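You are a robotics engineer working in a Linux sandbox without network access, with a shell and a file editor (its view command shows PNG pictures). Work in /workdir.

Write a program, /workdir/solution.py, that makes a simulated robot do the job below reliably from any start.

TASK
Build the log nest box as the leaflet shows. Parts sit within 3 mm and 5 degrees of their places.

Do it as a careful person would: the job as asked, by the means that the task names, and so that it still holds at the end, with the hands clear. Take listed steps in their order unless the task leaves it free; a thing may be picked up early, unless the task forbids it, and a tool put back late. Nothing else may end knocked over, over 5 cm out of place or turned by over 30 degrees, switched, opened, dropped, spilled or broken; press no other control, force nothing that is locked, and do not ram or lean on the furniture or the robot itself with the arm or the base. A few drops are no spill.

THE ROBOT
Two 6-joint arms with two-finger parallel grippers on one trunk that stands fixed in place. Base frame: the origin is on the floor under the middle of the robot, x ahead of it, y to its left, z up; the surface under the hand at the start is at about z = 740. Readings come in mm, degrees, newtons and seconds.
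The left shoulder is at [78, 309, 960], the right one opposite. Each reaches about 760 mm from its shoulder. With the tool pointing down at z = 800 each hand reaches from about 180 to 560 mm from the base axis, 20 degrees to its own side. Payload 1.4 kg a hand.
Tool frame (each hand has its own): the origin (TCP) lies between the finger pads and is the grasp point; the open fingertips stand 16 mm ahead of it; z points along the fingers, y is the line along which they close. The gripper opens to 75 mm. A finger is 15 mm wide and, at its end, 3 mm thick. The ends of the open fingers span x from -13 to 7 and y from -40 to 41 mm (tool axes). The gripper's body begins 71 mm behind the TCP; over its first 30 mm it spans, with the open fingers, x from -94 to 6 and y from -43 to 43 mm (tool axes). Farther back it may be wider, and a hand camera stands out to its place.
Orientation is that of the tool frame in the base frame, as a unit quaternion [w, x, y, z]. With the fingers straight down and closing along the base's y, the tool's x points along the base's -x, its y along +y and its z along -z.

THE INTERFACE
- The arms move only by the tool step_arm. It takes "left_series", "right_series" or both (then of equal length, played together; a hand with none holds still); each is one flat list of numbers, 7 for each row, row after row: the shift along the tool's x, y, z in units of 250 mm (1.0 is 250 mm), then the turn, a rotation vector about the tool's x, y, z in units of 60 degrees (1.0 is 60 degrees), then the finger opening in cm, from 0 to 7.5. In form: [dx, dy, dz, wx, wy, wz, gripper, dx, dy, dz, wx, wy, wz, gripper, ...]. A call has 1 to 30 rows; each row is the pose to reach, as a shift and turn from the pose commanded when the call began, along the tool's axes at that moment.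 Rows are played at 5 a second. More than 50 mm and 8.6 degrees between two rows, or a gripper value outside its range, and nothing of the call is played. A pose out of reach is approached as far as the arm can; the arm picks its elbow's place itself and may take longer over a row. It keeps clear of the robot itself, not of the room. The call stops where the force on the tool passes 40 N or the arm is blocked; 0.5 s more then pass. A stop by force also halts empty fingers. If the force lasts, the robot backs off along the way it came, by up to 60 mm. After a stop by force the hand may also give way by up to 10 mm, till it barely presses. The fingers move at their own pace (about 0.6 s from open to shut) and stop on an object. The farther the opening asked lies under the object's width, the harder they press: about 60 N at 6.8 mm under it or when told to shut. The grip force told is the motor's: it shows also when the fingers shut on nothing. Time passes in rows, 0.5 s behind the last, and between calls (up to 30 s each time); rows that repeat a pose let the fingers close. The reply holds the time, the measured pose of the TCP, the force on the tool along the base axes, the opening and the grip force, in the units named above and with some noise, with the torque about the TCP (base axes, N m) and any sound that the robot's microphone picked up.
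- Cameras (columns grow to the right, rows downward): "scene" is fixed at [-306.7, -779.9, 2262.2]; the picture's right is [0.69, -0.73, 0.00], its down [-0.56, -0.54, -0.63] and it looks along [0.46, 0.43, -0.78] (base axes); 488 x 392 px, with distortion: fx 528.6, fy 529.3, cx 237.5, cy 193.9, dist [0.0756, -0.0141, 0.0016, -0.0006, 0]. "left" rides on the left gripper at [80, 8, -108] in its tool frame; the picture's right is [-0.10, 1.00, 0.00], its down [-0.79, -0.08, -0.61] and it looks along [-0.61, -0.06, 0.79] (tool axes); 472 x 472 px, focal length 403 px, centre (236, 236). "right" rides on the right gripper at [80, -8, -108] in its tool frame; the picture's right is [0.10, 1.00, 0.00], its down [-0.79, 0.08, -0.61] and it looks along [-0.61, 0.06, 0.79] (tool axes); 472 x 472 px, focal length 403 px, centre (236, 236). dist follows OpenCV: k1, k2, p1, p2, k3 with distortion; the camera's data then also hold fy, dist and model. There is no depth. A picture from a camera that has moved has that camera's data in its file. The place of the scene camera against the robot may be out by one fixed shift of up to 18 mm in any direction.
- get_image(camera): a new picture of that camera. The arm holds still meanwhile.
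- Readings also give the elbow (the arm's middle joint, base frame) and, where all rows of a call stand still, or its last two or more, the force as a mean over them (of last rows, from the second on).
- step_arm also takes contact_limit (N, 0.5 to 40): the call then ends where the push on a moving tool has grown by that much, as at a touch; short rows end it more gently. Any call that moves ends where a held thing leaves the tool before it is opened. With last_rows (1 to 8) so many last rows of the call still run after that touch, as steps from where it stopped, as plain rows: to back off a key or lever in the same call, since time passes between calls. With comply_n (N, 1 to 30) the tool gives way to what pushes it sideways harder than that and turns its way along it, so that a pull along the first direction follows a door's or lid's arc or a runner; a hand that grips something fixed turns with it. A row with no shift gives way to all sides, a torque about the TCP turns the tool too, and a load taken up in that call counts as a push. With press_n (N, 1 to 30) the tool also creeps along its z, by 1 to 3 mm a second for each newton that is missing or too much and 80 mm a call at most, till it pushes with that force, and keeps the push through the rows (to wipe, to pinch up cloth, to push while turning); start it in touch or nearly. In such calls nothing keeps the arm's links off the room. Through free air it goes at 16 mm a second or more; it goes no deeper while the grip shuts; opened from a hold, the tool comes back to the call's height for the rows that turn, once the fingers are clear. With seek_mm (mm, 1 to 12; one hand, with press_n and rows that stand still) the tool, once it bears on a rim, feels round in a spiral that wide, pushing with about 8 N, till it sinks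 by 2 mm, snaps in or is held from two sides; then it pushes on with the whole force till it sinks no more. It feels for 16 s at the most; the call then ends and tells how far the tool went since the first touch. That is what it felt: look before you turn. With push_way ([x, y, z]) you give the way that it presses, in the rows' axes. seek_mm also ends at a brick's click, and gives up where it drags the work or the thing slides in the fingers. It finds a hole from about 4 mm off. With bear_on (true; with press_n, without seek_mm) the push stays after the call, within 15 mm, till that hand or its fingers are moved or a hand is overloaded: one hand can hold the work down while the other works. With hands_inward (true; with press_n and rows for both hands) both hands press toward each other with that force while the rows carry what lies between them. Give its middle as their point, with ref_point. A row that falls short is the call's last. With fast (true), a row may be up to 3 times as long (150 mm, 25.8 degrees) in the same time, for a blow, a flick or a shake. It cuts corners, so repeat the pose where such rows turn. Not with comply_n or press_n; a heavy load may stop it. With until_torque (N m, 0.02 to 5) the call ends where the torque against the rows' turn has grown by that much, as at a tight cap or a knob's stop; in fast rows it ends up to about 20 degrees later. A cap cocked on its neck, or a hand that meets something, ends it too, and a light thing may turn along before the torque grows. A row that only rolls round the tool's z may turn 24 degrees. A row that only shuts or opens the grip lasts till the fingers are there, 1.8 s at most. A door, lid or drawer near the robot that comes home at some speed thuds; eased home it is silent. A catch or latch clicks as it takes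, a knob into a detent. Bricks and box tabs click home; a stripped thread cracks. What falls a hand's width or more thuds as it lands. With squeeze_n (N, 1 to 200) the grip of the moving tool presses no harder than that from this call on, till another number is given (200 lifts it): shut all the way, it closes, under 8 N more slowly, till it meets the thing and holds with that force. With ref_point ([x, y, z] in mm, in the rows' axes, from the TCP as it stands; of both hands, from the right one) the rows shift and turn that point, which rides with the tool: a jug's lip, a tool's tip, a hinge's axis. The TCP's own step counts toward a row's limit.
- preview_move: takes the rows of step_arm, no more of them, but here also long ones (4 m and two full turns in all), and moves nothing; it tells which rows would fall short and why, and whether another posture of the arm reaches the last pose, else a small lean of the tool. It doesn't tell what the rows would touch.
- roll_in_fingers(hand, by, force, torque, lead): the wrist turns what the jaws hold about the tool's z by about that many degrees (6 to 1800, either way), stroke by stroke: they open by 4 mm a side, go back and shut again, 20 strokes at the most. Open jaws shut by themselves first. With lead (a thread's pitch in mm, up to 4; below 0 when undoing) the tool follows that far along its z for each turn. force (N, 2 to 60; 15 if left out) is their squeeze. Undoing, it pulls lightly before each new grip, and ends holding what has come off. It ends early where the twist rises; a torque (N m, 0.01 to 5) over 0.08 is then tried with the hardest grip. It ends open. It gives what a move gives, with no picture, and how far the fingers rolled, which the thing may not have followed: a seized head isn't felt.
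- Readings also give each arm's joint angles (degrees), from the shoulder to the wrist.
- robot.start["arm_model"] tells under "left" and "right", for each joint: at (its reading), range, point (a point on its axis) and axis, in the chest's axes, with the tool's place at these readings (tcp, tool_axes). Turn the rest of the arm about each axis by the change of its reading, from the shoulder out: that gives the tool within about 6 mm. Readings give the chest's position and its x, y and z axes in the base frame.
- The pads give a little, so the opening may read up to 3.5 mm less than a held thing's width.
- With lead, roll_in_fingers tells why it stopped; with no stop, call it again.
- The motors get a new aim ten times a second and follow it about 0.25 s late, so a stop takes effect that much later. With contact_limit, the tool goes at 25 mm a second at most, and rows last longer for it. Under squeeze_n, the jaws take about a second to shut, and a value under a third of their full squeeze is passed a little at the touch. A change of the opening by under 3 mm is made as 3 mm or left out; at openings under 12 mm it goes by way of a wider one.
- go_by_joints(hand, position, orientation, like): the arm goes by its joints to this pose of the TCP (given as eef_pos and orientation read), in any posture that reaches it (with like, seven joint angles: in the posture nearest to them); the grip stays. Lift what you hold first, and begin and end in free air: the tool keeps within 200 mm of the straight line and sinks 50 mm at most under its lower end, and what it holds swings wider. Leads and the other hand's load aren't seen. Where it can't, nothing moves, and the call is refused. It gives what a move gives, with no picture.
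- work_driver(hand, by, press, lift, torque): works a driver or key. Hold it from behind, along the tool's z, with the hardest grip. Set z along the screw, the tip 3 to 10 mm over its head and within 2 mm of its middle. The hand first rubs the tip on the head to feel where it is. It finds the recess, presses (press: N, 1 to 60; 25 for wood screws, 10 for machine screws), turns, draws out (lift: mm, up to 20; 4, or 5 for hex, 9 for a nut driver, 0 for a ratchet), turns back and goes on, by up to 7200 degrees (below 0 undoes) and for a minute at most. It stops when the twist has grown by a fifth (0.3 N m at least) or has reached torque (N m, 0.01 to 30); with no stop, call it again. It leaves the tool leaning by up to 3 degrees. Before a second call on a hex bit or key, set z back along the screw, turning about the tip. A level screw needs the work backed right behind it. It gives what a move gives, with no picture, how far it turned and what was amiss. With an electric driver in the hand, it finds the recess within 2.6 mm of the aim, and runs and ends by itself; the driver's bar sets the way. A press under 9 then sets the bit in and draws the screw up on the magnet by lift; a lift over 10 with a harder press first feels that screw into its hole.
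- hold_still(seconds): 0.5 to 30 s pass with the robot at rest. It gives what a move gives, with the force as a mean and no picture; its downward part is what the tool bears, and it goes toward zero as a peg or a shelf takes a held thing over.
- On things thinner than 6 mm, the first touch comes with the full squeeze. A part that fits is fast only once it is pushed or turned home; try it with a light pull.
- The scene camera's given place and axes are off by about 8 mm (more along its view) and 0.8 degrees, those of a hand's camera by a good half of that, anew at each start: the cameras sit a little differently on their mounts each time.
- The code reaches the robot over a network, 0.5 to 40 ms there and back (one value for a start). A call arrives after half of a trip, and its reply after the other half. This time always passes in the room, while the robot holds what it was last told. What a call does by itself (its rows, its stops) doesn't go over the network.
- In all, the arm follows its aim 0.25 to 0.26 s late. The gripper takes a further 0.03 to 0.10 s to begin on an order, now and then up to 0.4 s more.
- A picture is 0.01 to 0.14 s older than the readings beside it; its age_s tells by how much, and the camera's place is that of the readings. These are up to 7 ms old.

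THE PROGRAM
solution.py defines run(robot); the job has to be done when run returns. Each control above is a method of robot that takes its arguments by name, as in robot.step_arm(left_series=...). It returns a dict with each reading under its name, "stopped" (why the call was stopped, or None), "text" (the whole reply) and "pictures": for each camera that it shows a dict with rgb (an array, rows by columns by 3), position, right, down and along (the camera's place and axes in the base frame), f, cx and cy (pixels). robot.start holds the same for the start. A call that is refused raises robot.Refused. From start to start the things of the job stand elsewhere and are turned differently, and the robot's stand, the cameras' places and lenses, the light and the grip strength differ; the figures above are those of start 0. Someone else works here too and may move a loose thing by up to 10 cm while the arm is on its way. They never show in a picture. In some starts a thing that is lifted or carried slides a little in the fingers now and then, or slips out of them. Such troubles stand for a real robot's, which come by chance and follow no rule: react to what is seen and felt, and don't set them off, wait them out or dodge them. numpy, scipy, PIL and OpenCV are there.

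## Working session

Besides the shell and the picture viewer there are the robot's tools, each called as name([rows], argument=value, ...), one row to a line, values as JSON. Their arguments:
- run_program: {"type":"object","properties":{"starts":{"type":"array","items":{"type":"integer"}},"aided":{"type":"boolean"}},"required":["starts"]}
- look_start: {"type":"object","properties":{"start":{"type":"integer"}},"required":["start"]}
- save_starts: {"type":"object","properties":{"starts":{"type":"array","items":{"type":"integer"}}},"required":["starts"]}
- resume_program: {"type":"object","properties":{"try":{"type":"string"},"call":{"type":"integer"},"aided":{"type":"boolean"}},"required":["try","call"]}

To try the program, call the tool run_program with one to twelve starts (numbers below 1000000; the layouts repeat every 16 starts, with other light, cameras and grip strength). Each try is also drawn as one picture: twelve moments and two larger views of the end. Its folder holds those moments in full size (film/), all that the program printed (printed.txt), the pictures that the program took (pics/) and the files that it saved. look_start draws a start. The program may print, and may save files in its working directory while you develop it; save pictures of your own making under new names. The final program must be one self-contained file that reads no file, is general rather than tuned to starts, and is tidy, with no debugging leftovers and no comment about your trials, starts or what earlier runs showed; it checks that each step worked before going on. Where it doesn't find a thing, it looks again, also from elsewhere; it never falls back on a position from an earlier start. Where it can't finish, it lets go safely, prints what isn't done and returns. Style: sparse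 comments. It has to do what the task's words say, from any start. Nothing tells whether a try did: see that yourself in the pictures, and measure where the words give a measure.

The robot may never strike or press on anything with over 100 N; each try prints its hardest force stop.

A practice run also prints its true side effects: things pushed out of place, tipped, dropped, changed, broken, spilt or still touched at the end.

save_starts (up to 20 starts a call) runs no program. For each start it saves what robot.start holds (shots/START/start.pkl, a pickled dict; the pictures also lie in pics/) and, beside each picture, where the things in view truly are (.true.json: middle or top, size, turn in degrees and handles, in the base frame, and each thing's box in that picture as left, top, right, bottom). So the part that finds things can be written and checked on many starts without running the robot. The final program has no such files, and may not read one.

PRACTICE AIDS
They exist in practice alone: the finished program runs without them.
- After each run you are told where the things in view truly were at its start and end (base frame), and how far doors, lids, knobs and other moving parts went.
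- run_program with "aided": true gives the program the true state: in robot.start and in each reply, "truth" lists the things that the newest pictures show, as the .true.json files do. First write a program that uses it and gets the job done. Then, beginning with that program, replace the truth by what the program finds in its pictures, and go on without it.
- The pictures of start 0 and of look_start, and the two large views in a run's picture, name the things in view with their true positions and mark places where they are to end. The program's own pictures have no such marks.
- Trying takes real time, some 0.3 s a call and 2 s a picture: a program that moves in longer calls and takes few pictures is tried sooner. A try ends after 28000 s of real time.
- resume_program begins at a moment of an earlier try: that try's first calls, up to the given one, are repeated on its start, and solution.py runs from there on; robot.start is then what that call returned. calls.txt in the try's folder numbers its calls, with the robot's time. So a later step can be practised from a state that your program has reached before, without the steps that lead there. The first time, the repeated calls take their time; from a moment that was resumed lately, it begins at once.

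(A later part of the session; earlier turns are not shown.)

```bash
cd /workdir && cat src/c_world.py
```

```text
# ---------------------------------------------------------------- the world model

WOBBLE = np.array([1.6, 1.6, 1.6, 0.3, 0.3, 0.3])
ARM_SPREAD = np.r_[WOBBLE, [3, 3, 3, 0.5, 0.5, 0.5], [2, 2, 2, 0.4, 0.4, 0.4],
                   np.repeat([1.3, 0.6, 0.6, 0.3, 0.3], 6), [0.05] * 6, [0.4] * 3]
BACKLASH = np.array([0.18, 0.05, 0.02, 0, 0.08, 0.03])
CELL, GRID_ORIGIN, GRID_SIZE = 10.0, np.array([50.0, -900]), (95, 180)


def error_terms(side, q, lag):
    """Twists of the tool that make up the gap between its read pose and its true one."""
    *joints, tool = chain(side, q)
    rates, base = jacobian(side, q), adjoint(inv(tool) @ pose(None, axis_of(side)))
    waves = [np.ones(6), np.sin(q * RAD), np.cos(q * RAD), np.sin(2 * q * RAD), np.cos(2 * q * RAD), lag]
    load = [(joints[5][:3, 3] + 90 * tool[:3, 2] - j[:3, 3]) @ joints[0][:3, 0] / 300 for j in joints[1:4]]
    return np.hstack([np.eye(6), base, np.eye(6), *(rates * w for w in waves), rates[:, 1:4] * load])


def flat_spread(m, mm, degrees):
    """Covariance, in a part's own axes, of its sliding and turning on the table."""
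    axes = np.kron(np.eye(2), m[:3, :3].T)
    return axes @ np.diag(np.array([mm, mm, 0.02, 0.02, 0.02, degrees]) ** 2) @ axes.T


class Part:
    """Its parent is None on the table, else the floor that it is built on or the hand that holds it."""

    def __init__(self, kind, local, fallen=False):
        self.kind, self.shape, self.local, self.fallen = kind, SHAPES[kind], local, fallen
        self.parent, self.seat, self.hole, self.tries = None, None, np.zeros(2), 0
        self.seen, self.quality = 0, 0.0

    @property
    def pose(self):
        return self.local if self.parent is None else self.parent.pose @ self.local

    @property
    def middle(self):
        return apply(self.pose, self.shape.centre)


class World:
    """A Kalman filter over the errors of both arms and the poses of all parts."""

    def __init__(self):
        self.parts, self.leads, self.upset = [], [], False
        self.errors = {side: np.r_[np.zeros(48), -BACKLASH, 0.15, 0.05, 0.05] for side in SIDE.values()}
        self.covariance = np.diag(np.tile(ARM_SPREAD, 2) ** 2)
        self.cells = GRID_ORIGIN + CELL * (np.indices(GRID_SIZE).transpose(1, 2, 0) + 0.5)
        self.blue, self.foreign, self.searched = np.zeros((3, *GRID_SIZE))

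    def arm_slots(self, side):
        return np.arange(len(ARM_SPREAD)) + len(ARM_SPREAD) * (side < 0)

    def slots(self, part):
        return 2 * len(ARM_SPREAD) + 6 * self.parts.index(part) + np.arange(6)

    def spread_of(self, part):
        return self.covariance[np.ix_(*[self.slots(part)] * 2)]

    def loosen(self, part, covariance):
        self.covariance[np.ix_(*[self.slots(part)] * 2)] += covariance

    def put(self, part, parent, local, covariance):
        if part not in self.parts:
            self.parts.append(part)
            self.covariance = np.pad(self.covariance, (0, 6))
        part.parent, part.local = parent, local
        self.covariance[self.slots(part)] = self.covariance[:, self.slots(part)] = 0
        self.loosen(part, covariance)

    def lose(self, part):
        self.searched[norm(self.cells - part.middle[:2]) < 200] = 0
        self.covariance = np.delete(np.delete(self.covariance, self.slots(part), 0), self.slots(part), 1)
        self.parts.remove(part)
        self.upset = True

    def travelled(self, side, degrees):
        """The unexplained share of an arm's error fades as the arm moves on."""
        kept, i = np.exp(-degrees / 40), self.arm_slots(side)[:6]
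        self.errors[side][:6] *= kept
        self.covariance[i] *= kept
        self.covariance[:, i] *= kept
        self.covariance[i, i] += (1 - kept ** 2) * WOBBLE ** 2

    def loose(self, kind=None):
        return [p for p in self.parts if p.parent is None and kind in (None, p.kind)]

    def missing(self):
        return [kind for kind, n in KIT.items() if sum(p.kind == kind for p in self.parts) < n]

    def observe(self, hand, view):
        """Fit a picture from a hand's camera, update what it shows and add what is new in it."""
        for part in self.loose():
            self.loosen(part, flat_spread(part.local, 0.15, 0.08))
        self.fit(hand, view)
        self.find_new(hand, view)

    def tool_spread(self, hand):
        terms = error_terms(hand.side, hand.joints, hand.lag)
        return terms @ self.covariance[np.ix_(*[self.arm_slots(hand.side)] * 2)] @ terms.T

    def fit(self, hand, view, new=None, new_pose=None):
        """Update the filter from the edges of all parts in sight, or from those of one new part."""
        tool, mount = hand.pose, hand.camera.mount
        view.eye = tool @ mount
        parts = [p for p in self.parts if self.in_sight(view, p) or p is new]
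        floor = next((p.parent for p in parts if isinstance(p.parent, Part)), None)
        parts += [floor] * (floor is not None and floor not in parts)
        local = {p: new_pose if p is new else p.local for p in parts}
        held = np.array([p.parent is hand for p in parts])

        def bodies():
            frames = {None: inv(tool @ mount), hand: inv(mount)}
            if floor:
                frames[floor] = frames[None] @ local[floor]
            return [(p.shape, frames[p.parent] @ local[p] if p.parent in frames else frames[None] @ p.pose) for p in parts]

        def visible():
            return view.edges(bodies(), [parts.index(new)] if new else range(len(parts)))

        for part in () if new else self.parts:
            part.seen = 0
        if not parts:
            return
        edges = visible()
        if not new:
            fixed = edges[~held[edges.body]]
            if len(fixed) > 15:
                spread = self.tool_spread(hand) + np.diag((0.7 * WOBBLE) ** 2)
                tool = tool @ from_twist(view.search(fixed, -view.motion(fixed.points, inv(mount)), spread))
                edges = visible()
            placed = bodies()
            for part in parts:
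                if part.parent in (None, hand) and not self.recheck(view, part, parts, placed, edges, local):
                    if part.parent is None and not any(p.parent is part for p in self.parts):
                        self.lose(part)
                        return self.fit(hand, view)
            edges = visible()
        if len(edges) < 10:
            return

        placed, size = bodies(), 6 + 6 * len(parts)
        motion, link = np.zeros((len(edges), 2, size)), np.zeros((size, len(self.covariance)))
        link[:6, self.arm_slots(hand.side)] = error_terms(hand.side, hand.joints, hand.lag)
        motion[:, :, :6] = -view.motion(edges.points, inv(mount)) * ~held[edges.body, None, None]
        for b, part in enumerate(parts):
            link[6 + 6 * b + np.arange(6), self.slots(part)] = 1
            moves = np.array([p is part or p.parent is part for p in parts])[edges.body]
            motion[moves, :, 6 + 6 * b:12 + 6 * b] = view.motion(edges.points[moves], placed[b][1])
        start = np.r_[to_twist(inv(hand.pose) @ tool), *(to_twist(inv(p.local) @ local[p]) for p in parts)]
        edges.uv = edges.uv - motion @ start
        shared = self.covariance @ link.T
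        spread = link @ shared + np.diag(np.r_[0.2 * WOBBLE, np.zeros(size - 6)] ** 2)
        x, information, pull = view.refine(edges, motion, spread, start)
        for b, part in enumerate(parts):
            mine = edges.body == b
            if mine.any():
                part.seen, part.quality = mine.sum(), edges.good[mine].mean()
        quality = edges.good[edges.border].mean() if edges.border.any() else 0
        view.quality = view.quality if new else quality
        if quality > 0.5:
            view.eye = hand.pose @ from_twist(x[:6]) @ mount
            gain = shared @ np.linalg.inv(np.eye(size) + information @ spread)
            self.correct(gain @ pull, gain @ information @ shared.T)

    def correct(self, change, certainty):
        for side in SIDE.values():
            self.errors[side] += change[self.arm_slots(side)]
        for part in self.parts:
            part.local = part.local @ from_twist(change[self.slots(part)])
        self.covariance -= (certainty + certainty.T) / 2

    @staticmethod
    def in_sight(view, part):
        points = apply(inv(view.eye) @ part.pose, part.shape.skin[::4])
        return ((points[:, 2] > 10) & (points[:, 2] < 750) & (np.abs(view.pixels(points) - view.middle) < 265).all(1)).any()

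    def recheck(self, view, part, parts, placed, edges, local):
        """Search for a part near where it is believed to be; False if it is not there."""
        b = parts.index(part)
        rides = np.array([p is part or p.parent is part for p in parts])
        mine = edges[rides[edges.body]]
        if len(mine) < 12:
            return True
        motion, spread = view.motion(mine.points, placed[b][1]), self.spread_of(part)

        def agreement(twist):
            values = view.agreement(mine, motion @ twist)
            own = np.isin(mine.owner, np.flatnonzero(rides)) & ~np.isnan(values)
            beside = ~own & mine.border[:, None] & ~np.isnan(values)
            return min((values[own].sum() + 4) / (own.sum() + 4), 0.2 + (values[beside].sum() + 8) / (beside.sum() + 8))

        twist = np.zeros(6)
        if np.sqrt(np.trace(spread[:3, :3])) > 2.5:
            twist = view.search(mine, motion, spread, 250)
        if agreement(twist) < 0.72:
            wider = flat_spread(part.local, 9, 5) if part.parent is None else np.diag([8, 0.3, 4, 1, 6, 1.0]) ** 2
            other = view.search(mine, motion, spread + wider, 250)
            if agreement(other) > max(0.78, agreement(twist) + 0.1):
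                self.loosen(part, wider)
                twist = other
            elif agreement(twist) < 0.55:
                return False
        local[part] = local[part] @ from_twist(twist)
        return True

    def bodies(self, view):
        return [(p.shape, inv(view.eye) @ p.pose) for p in self.parts if self.in_sight(view, p)]

    def find_new(self, hand, view):
        """Explain the pixels of a part's colour that no known part covers."""
        covered = grow(view.outline(self.bodies(view)), 4) | view.hidden
        blue = cv2.erode(((view.colour == BLUE) & ~view.hidden).astype(np.uint8), np.ones((7, 7), np.uint8))
        table = np.zeros_like(blue)
        if blue.any():
            cv2.fillConvexPoly(table, cv2.convexHull(cv2.findNonZero(blue)), 1)
        todo = (view.colour != BLUE) & (view.colour != OTHER) & ~covered & grow(table, 6)
        for _ in range(12):
            solid = cv2.morphologyEx(todo.astype(np.uint8), cv2.MORPH_OPEN, np.ones((5, 5), np.uint8))
            count, labels, stats, _ = cv2.connectedComponentsWithStats(solid)
            if count < 2 or stats[1:, 4].max() < 350:
                break
            blob = labels == 1 + stats[1:, 4].argmax()
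            found = self.identify(hand, view, blob, todo, covered) if (grow(blob, 8) & (blue > 0)).sum() > 30 else None
            if not found:
                todo &= ~blob
                continue
            part, seen_at, sure = found
            taken = grow(view.outline([(part.shape, inv(view.eye) @ seen_at)]), 4)
            todo &= ~(taken if (taken & blob).sum() > 150 else blob)
            if sure and all(self.overlap(part, p) < 0.15 for p in self.parts):
                self.put(part, None, part.local, flat_spread(part.local, 40, 10))
                self.fit(hand, view, part, seen_at)
                self.leads = [p for p in self.leads if part.shape.distance(apply(inv(part.pose), p.middle)) > 10]
                covered |= taken
            else:
                same = [p for p in self.leads if norm(p.middle - part.middle) < 30]
                part.tries = max([p.tries for p in same], default=0)
                self.leads = [p for p in self.leads if p not in same] + [part]
        self.note_table(view, covered)
        for part in self.loose("gable"):
            self.note_hole(view, part)

    @staticmethod
    def overlap(a, b):
        return (b.shape.distance(apply(inv(b.pose) @ a.pose, a.shape.inner)) < -1).mean()

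    def identify(self, hand, view, blob, todo, covered):
        """The part that best explains a blob, its pose as seen, and whether enough of it shows to be sure."""
        share, eye = np.bincount(view.colour[blob], minlength=6) / blob.sum(), view.eye
        kinds = (["long", "short", "gable"] * int(share[WOOD] > 0.3) + ["floor"] * int(share[BROWN] > 0.25)
                 + ["ridge"] * int(share[RED] > 0.3) + ["roof"] * int(share[GREEN] > 0.1))
        fresh = AGREEMENT[:, view.colour] * todo
        fresh[:, covered] = 0.45
        around = np.where(covered, 0.5, view.colour == BLUE)
        seeds = view.rays(np.argwhere(blob)[RNG.integers(blob.sum(), size=900), ::-1]) @ eye[:3, :3].T
        bodies, tool_spread, results = self.bodies(view), self.tool_spread(hand), []
        for kind, fallen in itertools.product(kinds, (False, True)):
            if KIT[kind] == 1 and kind not in self.missing() or fallen and (not self.upset or kind in ("floor", "roof")):
                continue
            shape, rest = SHAPES[kind], resting(kind, fallen)
            height = TABLE + apply(rest, shape.centre)[2] * 1.3
            spots = eye[:2, 3] + seeds[:, :2] * (height - eye[2, 3]) / np.minimum(seeds[:, 2:], -0.2)
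            if np.median(norm(spots - eye[:2, 3])) > 520:
                continue
            m = self.guess(view, inv(eye), shape, rest, spots, fresh, around)
            carry = adjoint(inv(m) @ hand.pose)
            score, seen_at, whole = self.judge(view, bodies, kind, m, carry @ tool_spread @ carry.T)
            ray = seen_at[:3, 3] - eye[:3, 3]
            x, y, _ = eye[:3, 3] + ray * (m[2, 3] - eye[2, 3]) / ray[2]
            flat = shift(x, y, m[2, 3]) @ turn("z", heading(seen_at)) @ pose(rest[:3, :3])
            results.append((score, Part(kind, flat, fallen), seen_at, whole))
        results.sort(key=lambda r: -r[0])
        if not results or results[0][0] <= 0:
            return None
        score, part, seen_at, whole = results[0]
        return part, seen_at, whole and all(r[0] < 0.85 * score or not r[3] for r in results[1:])

    @staticmethod
    def guess(view, back, shape, rest, spots, fresh, around):
        points, n = apply(rest, np.vstack([shape.inner, shape.outer])), len(shape.inner)
        tries = np.c_[spots + RNG.normal(size=spots.shape) * shape.size[1] / 5, RNG.uniform(0, 180, len(spots))]
        for spread in (1, 0.6, 0.3, 0):
            c, s = np.cos(tries[:, 2:] * RAD), np.sin(tries[:, 2:] * RAD)
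            world = np.stack([tries[:, :1] + c * points[:, 0] - s * points[:, 1],
                              tries[:, 1:2] + s * points[:, 0] + c * points[:, 1], TABLE + points[:, 2] + 0 * c], -1)
            at = np.clip(view.pixels(apply(back, world)) + 0.5, 0, view.last).astype(int)
            score = (fresh[shape.inner_colour, at[:, :n, 1], at[:, :n, 0]].mean(1)
                     + 0.5 * around[at[:, n:, 1], at[:, n:, 0]].mean(1))
            top = np.repeat(np.argsort(-score)[:8], 35)
            along, aside, yaw = (RNG.normal(size=(len(top), 3)) * [22, 4 + shape.size[1] / 12, 6] * spread).T
            along[::35] = aside[::35] = yaw[::35] = 0
            tries = tries[top] + np.c_[along * c[top, 0] - aside * s[top, 0], along * s[top, 0] + aside * c[top, 0], yaw]
        return on_table(*tries[0]) @ rest

    @staticmethod
    def judge(view, bodies, kind, m, doubt):
        """Fit a guessed part to the picture; gives a score, the pose, and whether both of its ends show."""
        shape, back, guessed = SHAPES[kind], inv(view.eye), m
        spread = flat_spread(m, 6, 3) + doubt + np.diag([5, 0, 0, 0, 0, 0.0]) ** 2
        for stage in range(2):
            edges = view.edges(bodies + [(shape, back @ m)], [len(bodies)], 4)
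            if edges.border.sum() < 15:
                return 0, m, False
            motion = view.motion(edges.points, back @ m)
            twist = view.search(edges, motion, spread, 150) if stage == 0 else to_twist(inv(guessed) @ m)
            edges.uv = edges.uv - stage * motion @ twist
            twist = view.refine(edges, motion, spread, twist)[0]
            m = guessed @ from_twist(twist)
        agreement = view.agreement(edges, motion @ twist)
        own = np.nanmean(np.r_[agreement[edges.owner == len(bodies)], 0])
        good, border = edges.good, edges.border
        score = (good[border].sum() - 2 * (~good[border]).sum()) + 0.5 * (good[~border].sum() - (~good[~border]).sum())
        tips = [border & ~edges.lengthwise & (s * edges.local[:, 0] > shape.size[0] / 2 - 1) for s in (-1, 1)]
        if kind in ("floor", "roof", "gable"):
            open_view = view.shows(view.pixels(apply(back @ m, shape.skin))).mean() > 0.9 and good[border].mean() > 0.85
            ends = (good[border].sum() > 70 or open_view) and min((good & (edges.lengthwise == w)).sum() for w in (True, False)) > 8
        else:
            clear = good & (agreement > 0.5).all(1)
            ends = all(clear[tip].sum() >= max(2, 0.5 * tip.sum()) for tip in tips)
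        whole = ends and own > 0.8 and good[border].mean() > 0.7 and good[border].sum() > 35
        'DBG' in globals() and DBG.append('own %.2f good %d of %d ends %s' % (own, good[border].sum(), border.sum(), ends))  #D
        return (max(score, 1) if own > 0.7 else 0), m, whole

    def note_table(self, view, covered):
        points = apply(inv(view.eye), np.dstack([self.cells, np.full(GRID_SIZE, TABLE)]))
        uv = view.pixels(points)
        shown = view.shows(uv) & (points[..., 2] > 30) & (points[..., 2] < 600)
        self.searched += shown
        shown &= ~view.lookup(covered, uv)
        blue = view.lookup(view.colour, uv) == BLUE
        self.blue += shown & blue
        self.foreign = np.where(shown, np.where(blue, 0, self.foreign + 1), self.foreign)

    def table_top(self):
        """The grid cells that lie on the table."""
        blue = cv2.morphologyEx((self.blue > 0).astype(np.uint8), cv2.MORPH_OPEN, np.ones((3, 3), np.uint8))
        count, labels, stats, _ = cv2.connectedComponentsWithStats(blue)
        top = np.zeros_like(blue)
        if count > 1:
            cv2.fillConvexPoly(top, cv2.convexHull(cv2.findNonZero((labels == 1 + stats[1:, 4].argmax()).astype(np.uint8))), 1)
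        return top > 0

    def cell_of(self, points):
        index = np.clip((points[..., :2] - GRID_ORIGIN) / CELL, 0, np.array(GRID_SIZE) - 1).astype(int)
        return index[..., 0], index[..., 1]

    def note_hole(self, view, gable):
        """Gather evidence of the entrance hole: edges round its rim on the face that shows."""
        m = inv(view.eye) @ gable.pose
        eye = inv(m)[:3, 3] - [0, 0, 29]
        angle = np.arange(24) * 15 * RAD
        rim = [apply(m, np.c_[r * np.cos(angle), np.full(24, 9 * np.sign(eye[1])), 29 + r * np.sin(angle)]) for r in (14, 15)]
        uv = view.pixels(rim[0])
        shown = view.shows(uv) & (np.abs(view.cast(uv, self.bodies(view))[0] - rim[0][:, 2]) < 3)
        facing = abs(eye[1]) / norm(eye)
        if shown.sum() >= 16 and facing > 0.25:
            normal = view.pixels(rim[1]) - uv
            level = np.log(view.profiles(uv, normal / norm(normal)[:, None], 3).clip(0) + 20)[shown]
            weight = facing * 300 / norm(eye)
            gable.hole += weight * np.array([np.median(norm(level[:, 4:] - level[:, :-4]).max(1)), 1])
```

```bash
cd /workdir && cat src/d_hand.py src/e_plan.py
```

```text
# ---------------------------------------------------------------- arms

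FRICTION = np.array([0.25, 0.8, 0.45, 0.35, 0.3, 0.4])
STIFFNESS = np.array([80, 80, 80, 10, 10, 10.0]) * 1000 * RAD


def lattice(xs, ys, zs, step=17):
    """Points on the surface of a box."""
    points = box(*(np.linspace(a, b, int((b - a) / step) + 2) for a, b in (xs, ys, zs)))
    return points[((points == points.min(0)) | (points == points.max(0))).any(1)]


FINGER_POINTS = np.array([(x, y, z) for z, back, thick in ((16, -6, 3), (6, -13, 4.5), (-4, -22, 6), (-14, -31, 8),
                                                           (-28, -43, 14), (-43, -56, 20), (-60, -68, 25))
                          for x in np.linspace(back, 6.5, 2 - back // 20) for y in (0, thick)])
BODY_POINTS = np.vstack([lattice((-94, 10), (-46, 46), (-101, -66)), lattice((-85, 5), (-42, 42), (-190, -120), 35),
                         lattice((70, 108), (-26, 26), (-136, -98))])


def hand_points(opening):
    finger = FINGER_POINTS + [0, opening / 2, 0]
    return np.vstack([finger, finger * [1, -1, 1], BODY_POINTS])


def between(a, b, step=12):
    """Poses along the straight way from a to b, without a."""
    twist = to_twist(inv(a) @ b)
    n = int(max(norm(twist[:3]) / step, norm(twist[3:]) * 3 / step)) + 1
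    return [a @ from_twist(twist * (i + 1) / n) for i in range(n)]


def polar(side, bearing, radius, height, pitch=0):
    return pose(None, axis_of(side) * [1, 1, 0]) @ turn("z", bearing * side) @ shift(radius, 0, height) @ turn("y", -pitch) @ DOWN


class Stopped(Exception):
    """A move did not run to its end."""


class Hand:
    """An arm with its gripper and camera. Poses given to it are true poses, not read ones."""

    def __init__(self, robot, name, world):
        self.robot, self.name, self.side, self.world = robot, name, SIDE[name], world
        self.camera, self.held, self.view = Camera(self.side), None, None
        self.aim, self.grip, self.sag, self.joints = None, 75.0, np.array([0, 0.15, 0.12, 0, 0, 0]), None
        self.adrift = True
        self.home = inverse(self.side, polar(self.side, 22, 215, 1000))
        self.read(robot.start)

    def read(self, reply):
        self.reading = pose(Rotation.from_quat(np.roll(reply[self.name + "_orientation"], -1)).as_matrix(),
                            reply[self.name + "_eef_pos"])
        self.opening, joints = reply[self.name + "_gripper_width"], inverse(self.side, self.reading)
        if np.isnan(joints).any():
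            joints = np.delete(reply[self.name + "_joint angles"], 2)
        if self.joints is not None:
            self.world.travelled(self.side, np.abs(joints - self.joints).sum())
        self.joints = joints
        self.aim = joints if self.aim is None else self.aim
        self.lag = np.clip((self.aim + self.sag - joints) / FRICTION, -1, 1)

    def error(self, q, lag):
        return from_twist(error_terms(self.side, q, lag) @ self.world.errors[self.side])

    @property
    def pose(self):
        return self.reading @ self.error(self.joints, self.lag)

    def pose_at(self, q):
        return forward(self.side, q) @ self.error(q, np.zeros(6))

    def solve(self, tool, near=None):
        """Joint readings that put the tool truly at a pose; NaN where there are none."""
        q = inverse(self.side, tool) if near is None else near
        if np.isnan(q).any():
            q = inverse(self.side, shift(*(axis_of(self.side) - tool[:3, 3]) * 0.05) @ tool)
        for _ in range(2):
            if not np.isnan(q).any():
                q = inverse(self.side, tool @ inv(self.error(q, np.zeros(6))))
        return q

    def jump(self, q):
        """An absolute move, after which the commanded pose is known exactly."""
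        q = np.clip(q, JOINT_MIN - 1.5, JOINT_MAX + 1.5)
        m = forward(self.side, q)
        reply = self.robot.go_by_joints(hand=self.name, position=m[:3, 3].tolist(), like=np.insert(q, 2, 0).tolist(),
                                        orientation=np.roll(Rotation.from_matrix(m[:3, :3]).as_quat(), 1).tolist())
        self.aim, self.adrift = q, bool(reply["stopped"])
        self.read(reply)

    def play(self, path, grip=None, pace=1.0, **options):
        """Run through joint commands, adding rows where the steps are too long."""
        self.grip = self.grip if grip is None else grip
        rows, last = [], self.aim
        for q in np.clip(np.reshape(path, (-1, 6)), JOINT_MIN - 2, JOINT_MAX + 2):
            for n in itertools.count(1):
                steps = [last + (q - last) * i / n for i in range(n + 1)]
                poses = [forward(self.side, s) for s in steps]
                moves = [to_twist(inv(a) @ b) for a, b in zip(poses, poses[1:])]
                if all(norm(t[:3]) < 48 * pace and norm(t[3:]) < 8.3 * pace for t in moves):
                    break
            rows, last = rows + steps[1:], q
        for i in range(0, len(rows), 30):
            back, chunk = inv(forward(self.side, self.aim)), rows[i:i + 30]
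            series = [[*to_twist(back @ forward(self.side, q)) / np.repeat([250, 60], 3), self.grip / 10] for q in chunk]
            reply = self.robot.step_arm(**{self.name + "_series": np.ravel(series).tolist()}, **options)
            amiss = reply["stopped"] or "out of reach" in reply["text"]
            self.aim, self.adrift = chunk[-1], self.adrift or bool(amiss)
            self.read(reply)
            note('SHORT', reply["text"][reply["text"].find("out of reach"):][:160]) if amiss else 0  #D
            if reply["stopped"] or amiss and np.abs(self.joints - self.aim).max() > 1.5:
                self.aim = self.joints
            if reply["stopped"]:
                raise Stopped(reply["stopped"])

    def dither(self, q, size=2.1, rows=7):
        """A fading shiver that leaves each joint in the middle of its friction band."""
        swings = np.linspace(size, 1.0, rows) * (-1) ** np.arange(rows)
        return [q - self.sag + FRICTION * [1, 1, -1, 1, 1, 1] * s for s in swings] + [q - self.sag]

    def settle(self, path, grip=None, pace=1.0):
        self.play([q - self.sag for q in path] + self.dither(path[-1]), grip, pace)
        if np.abs(self.joints - path[-1]).max() < 0.8:
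            self.sag = self.sag + 0.25 * (self.joints - path[-1])

    def line(self, goal, step=12, start=None):
        """Joint path of a straight move, as far as it is within reach."""
        path, q = [], self.joints
        for m in between(self.pose if start is None else start, goal, step):
            q = self.solve(m, q)
            if joint_room(q) < -3:
                break
            path.append(q)
        return path

    def leading(self, path, least=0.12):
        """Commands that lead a slow path by the joints' friction."""
        steps = np.diff([self.joints, *path], axis=0)
        return list(path - self.sag + FRICTION * np.clip(steps / least, -1, 1)) if path else []

    def glide(self, goal, step=12, grip=None):
        self.play(self.leading(self.line(goal, step)), grip)

    def give(self, force):
        """Change of the joint commands that makes the tool push with a force in newtons."""
        return jacobian(self.side, self.joints)[:3].T @ (self.reading[:3, :3].T @ force) / RAD / STIFFNESS

    def fingers(self, grip, **options):
        self.play([self.aim], grip, **options)

    def snap(self):
        return self.robot.get_image(camera=self.name)["pictures"][self.name]

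    def look(self, picture=None):
        self.view = View(picture or self.snap(), self.camera, self.opening)
        self.world.observe(self, self.view)
        self.view.maps = {}


# ---------------------------------------------------------------- planning

class Seat:
    """Where a part belongs, in the floor's frame, and the seats that carry it."""

    def __init__(self, name, kind, local, below=(), holed=None):
        self.name, self.kind, self.local, self.below, self.holed, self.part = name, kind, local, below, holed, None


def make_seats(front):
    """The leaflet's steps. front is the sign of the floor's y at the entrance."""
    seats, lengthwise = [], turn("z", 90)
    for k in range(4):
        below = seats[-2:]
        seats += [Seat(f"long log {2 * k + i + 1}", "long", shift(s * SHORT_NOTCH, 0, 16 + 28 * k) @ lengthwise, below)
                  for i, s in enumerate((1, -1))]
        kind, below = "short" if k < 3 else "gable", seats[-2:]
        seats += [Seat(f"short log {2 * k + i + 1}" if k < 3 else ("plain gable", "holed gable")[i], kind,
                       shift(0, s * LONG_NOTCH, 30 + 28 * k), below, s == front if k == 3 else None)
                  for i, s in enumerate((-front, front))]
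    return seats + [Seat("ridge log", "ridge", shift(z=165.4) @ lengthwise, seats[-2:]),
                    Seat("roof", "roof", shift(z=127.2) @ lengthwise, seats[-2:])]


class Grasps:
    """Ways to take a kind of part: tool poses in the part's frame, cheapest first."""

    # height of the fingertips over the underside, width there, opening, offsets along the part
    TABLE_OF = {"long": (4, 18, 36, (-14, -28, -42)), "short": (4, 18, 36, (-12, -24, -32)),
                "gable": (29, 18, 40, (-20, -30)), "ridge": (2.5, 15, 33, (-14, -28, -40)),
                "roof": (66, 14, 32, (-6, -18, -45, -75)), "floor": (18.5, 18, 40, (0, -16, -32))}

    def __init__(self, kind):
        tips, self.width, opening, offsets = self.TABLE_OF[kind]
        rows = []
        for lane, facing, offset, pitch, tilt in itertools.product(
                (-LONG_NOTCH, LONG_NOTCH) if kind == "floor" else (0,), (0, 180), offsets, (0, 8, 15, 21, 27, 33, 38),
                (0, *np.outer((8, 15, 22, 28, 34, 40), (1, -1)).ravel())):
            lean = turn("x", tilt) @ turn("y", -pitch) @ DOWN
            gap = opening if tilt == 0 else self.width * np.cos(tilt * RAD) + 20 * abs(np.sin(tilt * RAD)) + 9
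            lowest = apply(lean, box((6.2,), (-gap / 2 - 3, gap / 2 + 3), (16.2,)))[:, 2].min()
            height = (tips if tilt == 0 else tips - 2) - lowest
            middle = tips + (10 if kind in ("long", "short", "gable") else 6)
            aside = -np.tan(tilt * RAD) * (height - middle)
            cost = abs(pitch - 17) / 14 + (offsets[0] - offset) / 22 + abs(tilt) / 3 + 3 * (tilt != 0)
            rows.append((cost, shift(0, lane) @ turn("z", facing) @ shift(offset, aside, height) @ lean, gap, tilt, offset))
        rows.sort(key=lambda r: r[0])
        self.cost, self.tool, self.opening, self.tilt, self.offset = map(np.array, zip(*rows))


GRASPS = {kind: Grasps(kind) for kind in KIT}
HALF_TURN = turn("z", 180)
BACK_OFF = {"long": 52, "short": 52, "gable": 58, "ridge": 45, "roof": 45, "floor": 50}


class Plan:
    """One hand takes one part with one grasp and brings it to a goal pose."""

    def __init__(self, hand, part, index, cost=0.0, goal=None):
        grasps = GRASPS[part.kind]
        self.hand, self.part, self.cost, self.goal = hand, part, cost, goal
        self.tool, self.opening, self.tilt = grasps.tool[index], grasps.opening[index], grasps.tilt[index]


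def clearance(points, bodies):
    """Least distance from points to (shape, pose) bodies, up to 60 mm."""
    points, least = points.reshape(-1, 3), 60.0
    for shape, m in bodies:
        near = points[norm(points - apply(m, shape.centre)) < norm(shape.size) / 2 + 60]
        if len(near):
            least = min(least, shape.distance(apply(inv(m), near)).min())
    return least


def swept(poses, points):
    poses = np.array(poses)
    return points @ poses[:, :3, :3].transpose(0, 2, 1) + poses[:, None, :3, 3]


class Planner:
    def __init__(self, world, hands):
        self.world, self.hands = world, hands

    def obstacles(self, *ignored):
        return [(p.shape, p.pose) for p in self.world.parts if p not in ignored and not isinstance(p.parent, Hand)]

    @staticmethod
    def reaches(hand, tools, room):
        """Which of many nearby tool poses a hand reaches, allowing for its error about there."""
        raw = inverse(hand.side, tools)
        fine = joint_room(raw) > -12
        sample = raw[fine.argmax()] if fine.any() else hand.joints
        error = hand.pose_at(sample) @ inv(forward(hand.side, sample))
        return (joint_room(inverse(hand.side, inv(error) @ tools)) > room - 4) & (tools[..., 1, 3] * hand.side > -170)

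    def can_work(self, hand, tool, away, opening, bodies, room):
        """Whether a hand can come to a pose from a pose farther away without touching anything."""
        if min(joint_room(hand.solve(m)) - r for m, r in ((tool, room), (away, 2))) < 0:
            return False
        points = swept([away, *between(away, tool, 18)], hand_points(opening))
        body = points[:, -len(BODY_POINTS):]
        return clearance(points, bodies) > 2.5 and clearance(body, bodies) > 9 and body[..., 2].min() > TABLE + 10

    def takes(self, hand, part, bodies=None, at=None, allowed=True):
        """Plans for taking a part, cheapest first."""
        grasps, at = GRASPS[part.kind], part.pose if at is None else at
        bodies = self.obstacles(part) if bodies is None else bodies
        built = isinstance(part.parent, Part)
        for i in np.flatnonzero(self.reaches(hand, at @ grasps.tool, 5) & allowed)[:60]:
            tool = at @ grasps.tool[i]
            away = shift(z=BACK_OFF[part.kind]) @ tool if built else tool @ shift(z=-BACK_OFF[part.kind])
            near = [b for b in bodies if not built or norm(apply(inv(b[1]), part.middle)[:2]) > 12]
            if self.can_work(hand, tool, away, grasps.opening[i], near, 5):
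                yield Plan(hand, part, i, grasps.cost[i])

    def level(self, kind):
        grasps = GRASPS[kind]
        return (grasps.tilt == 0) & (grasps.offset > (-20 if kind == "roof" else -99))

    def can_set(self, hand, kind, grasp, goal, bodies):
        tool = goal @ grasp
        return self.can_work(hand, tool, shift(z=36) @ tool, GRASPS[kind].width + 12, bodies, 7)

    def transfer(self, part, goal, bodies):
        """The cheapest plan that brings a part straight to a goal pose, or to that pose turned half round."""
        best, grasps = None, GRASPS[part.kind]
        for hand, end in itertools.product(self.hands, (goal, goal @ HALF_TURN)):
            allowed = self.level(part.kind) & self.reaches(hand, end @ grasps.tool, 7)
            for plan in self.takes(hand, part, allowed=allowed):
                if self.can_set(hand, part.kind, plan.tool, end, bodies):
                    wrist = hand.solve(end @ plan.tool)
                    plan.goal, plan.cost = end, plan.cost + abs(wrist[5]) / 90
                    best = plan if best is None or plan.cost < best.cost else best
                    break
        return best

    def free_room(self, ignored=(), extra=()):
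        """Per grid cell, the distance to the nearest part or table edge."""
        world = self.world
        taken = ~world.table_top() | (cv2.erode((world.foreign > 0).astype(np.uint8), np.ones((2, 2), np.uint8)) > 0)
        for shape, m in [*self.obstacles(*ignored), *extra]:
            corners = (apply(m, shape.corners)[:, 1::-1] - GRID_ORIGIN[::-1]) / CELL - 0.5
            mask = np.zeros(GRID_SIZE, np.uint8)
            cv2.fillConvexPoly(mask, cv2.convexHull((corners * 16).astype(np.int32)), 1, shift=4)
            taken |= mask > 0
        return cv2.distanceTransform((~taken).astype(np.uint8), cv2.DIST_L2, 5) * CELL

    def spots(self, part, keep_out=()):
        """Free places on the table for a part, as poses, and the room round each."""
        room = self.free_room([part], keep_out)
        xy = self.world.cells[room > 25]
        yaws = np.array([turn("z", a) for a in range(0, 360, 15)])
        poses = np.repeat(yaws[None], len(xy), 0)
        poses[..., :2, 3], poses[..., 2, 3] = xy[:, None], TABLE
        poses = poses.reshape(-1, 4, 4)
        size = part.shape.size
        lanes = (0,) if size[1] < 30 else np.linspace(-1, 1, 5) * (size[1] / 2 - 9)
        least = room[self.world.cell_of(swept(poses, box(np.linspace(-1, 1, 7) * (size[0] / 2 - 6), lanes, (0,))))].min(1)
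        return poses[least > 21], least[least > 21]

    def route(self, hand, goal):
        """A joint path to a goal that keeps the hand, and what it holds, clear of everything."""
        points = hand_points(max(hand.opening, hand.grip))[::2]
        if hand.held:
            points = np.vstack([points, apply(hand.held.local, hand.held.shape.skin)])
        bodies, best = self.obstacles(), None
        errors = [hand.error(q, np.zeros(6)) for q in (hand.joints, goal)]

        def room_at(poses):
            cloud = swept(poses, points)
            return min(clearance(cloud, bodies), cloud[..., 2].min() - TABLE + 4)

        wanted = min(18, room_at([hand.pose]) - 2, room_at([hand.pose_at(goal)]) - 2)
        for height in (0, 815, 850, 885, 920, 955, 985, 1010):
            stops = [hand.joints, *self.raised(hand, hand.joints, height), *self.raised(hand, goal, height)[::-1], goal]
            qs = np.vstack([np.linspace(a, b, int(np.abs(a - b).max() / 2.5) + 2) for a, b in zip(stops, stops[1:])])
            share = np.abs(qs - qs[0]).sum(1) / (np.abs(qs - qs[0]).sum(1) + np.abs(qs - goal).sum(1) + 1e-9)
            room = room_at([forward(hand.side, q) @ errors[int(s > 0.5)] for q, s in zip(qs, share)])
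            if best is None or room > best[0] + 1:
                best = (room, stops[1:])
            if room >= wanted:
                break
        note('route', hand.name, 'h', height, 'room %.0f wanted %.0f' % (best[0], wanted)) if best[0] < wanted else 0  #D
        return best[1]

    @staticmethod
    def raised(hand, q, height):
        """Joint stops that lift the tool to a height, drawing it in where the reach demands."""
        tool, stops = hand.pose_at(q), []
        while tool[2, 3] < height - 3:
            rise, inward = min(35, height - tool[2, 3]), (axis_of(hand.side) - tool[:3, 3])[:2]
            for draw, lean in itertools.product((0, 12, 25, 45), (0, 8, -8)):
                higher = shift(*inward / norm(inward) * draw, rise) @ tool @ turn("y", lean)
                q = hand.solve(higher)
                if joint_room(q) > 0:
                    break
            else:
                break
            tool = higher
            stops.append(q)
        return stops
```

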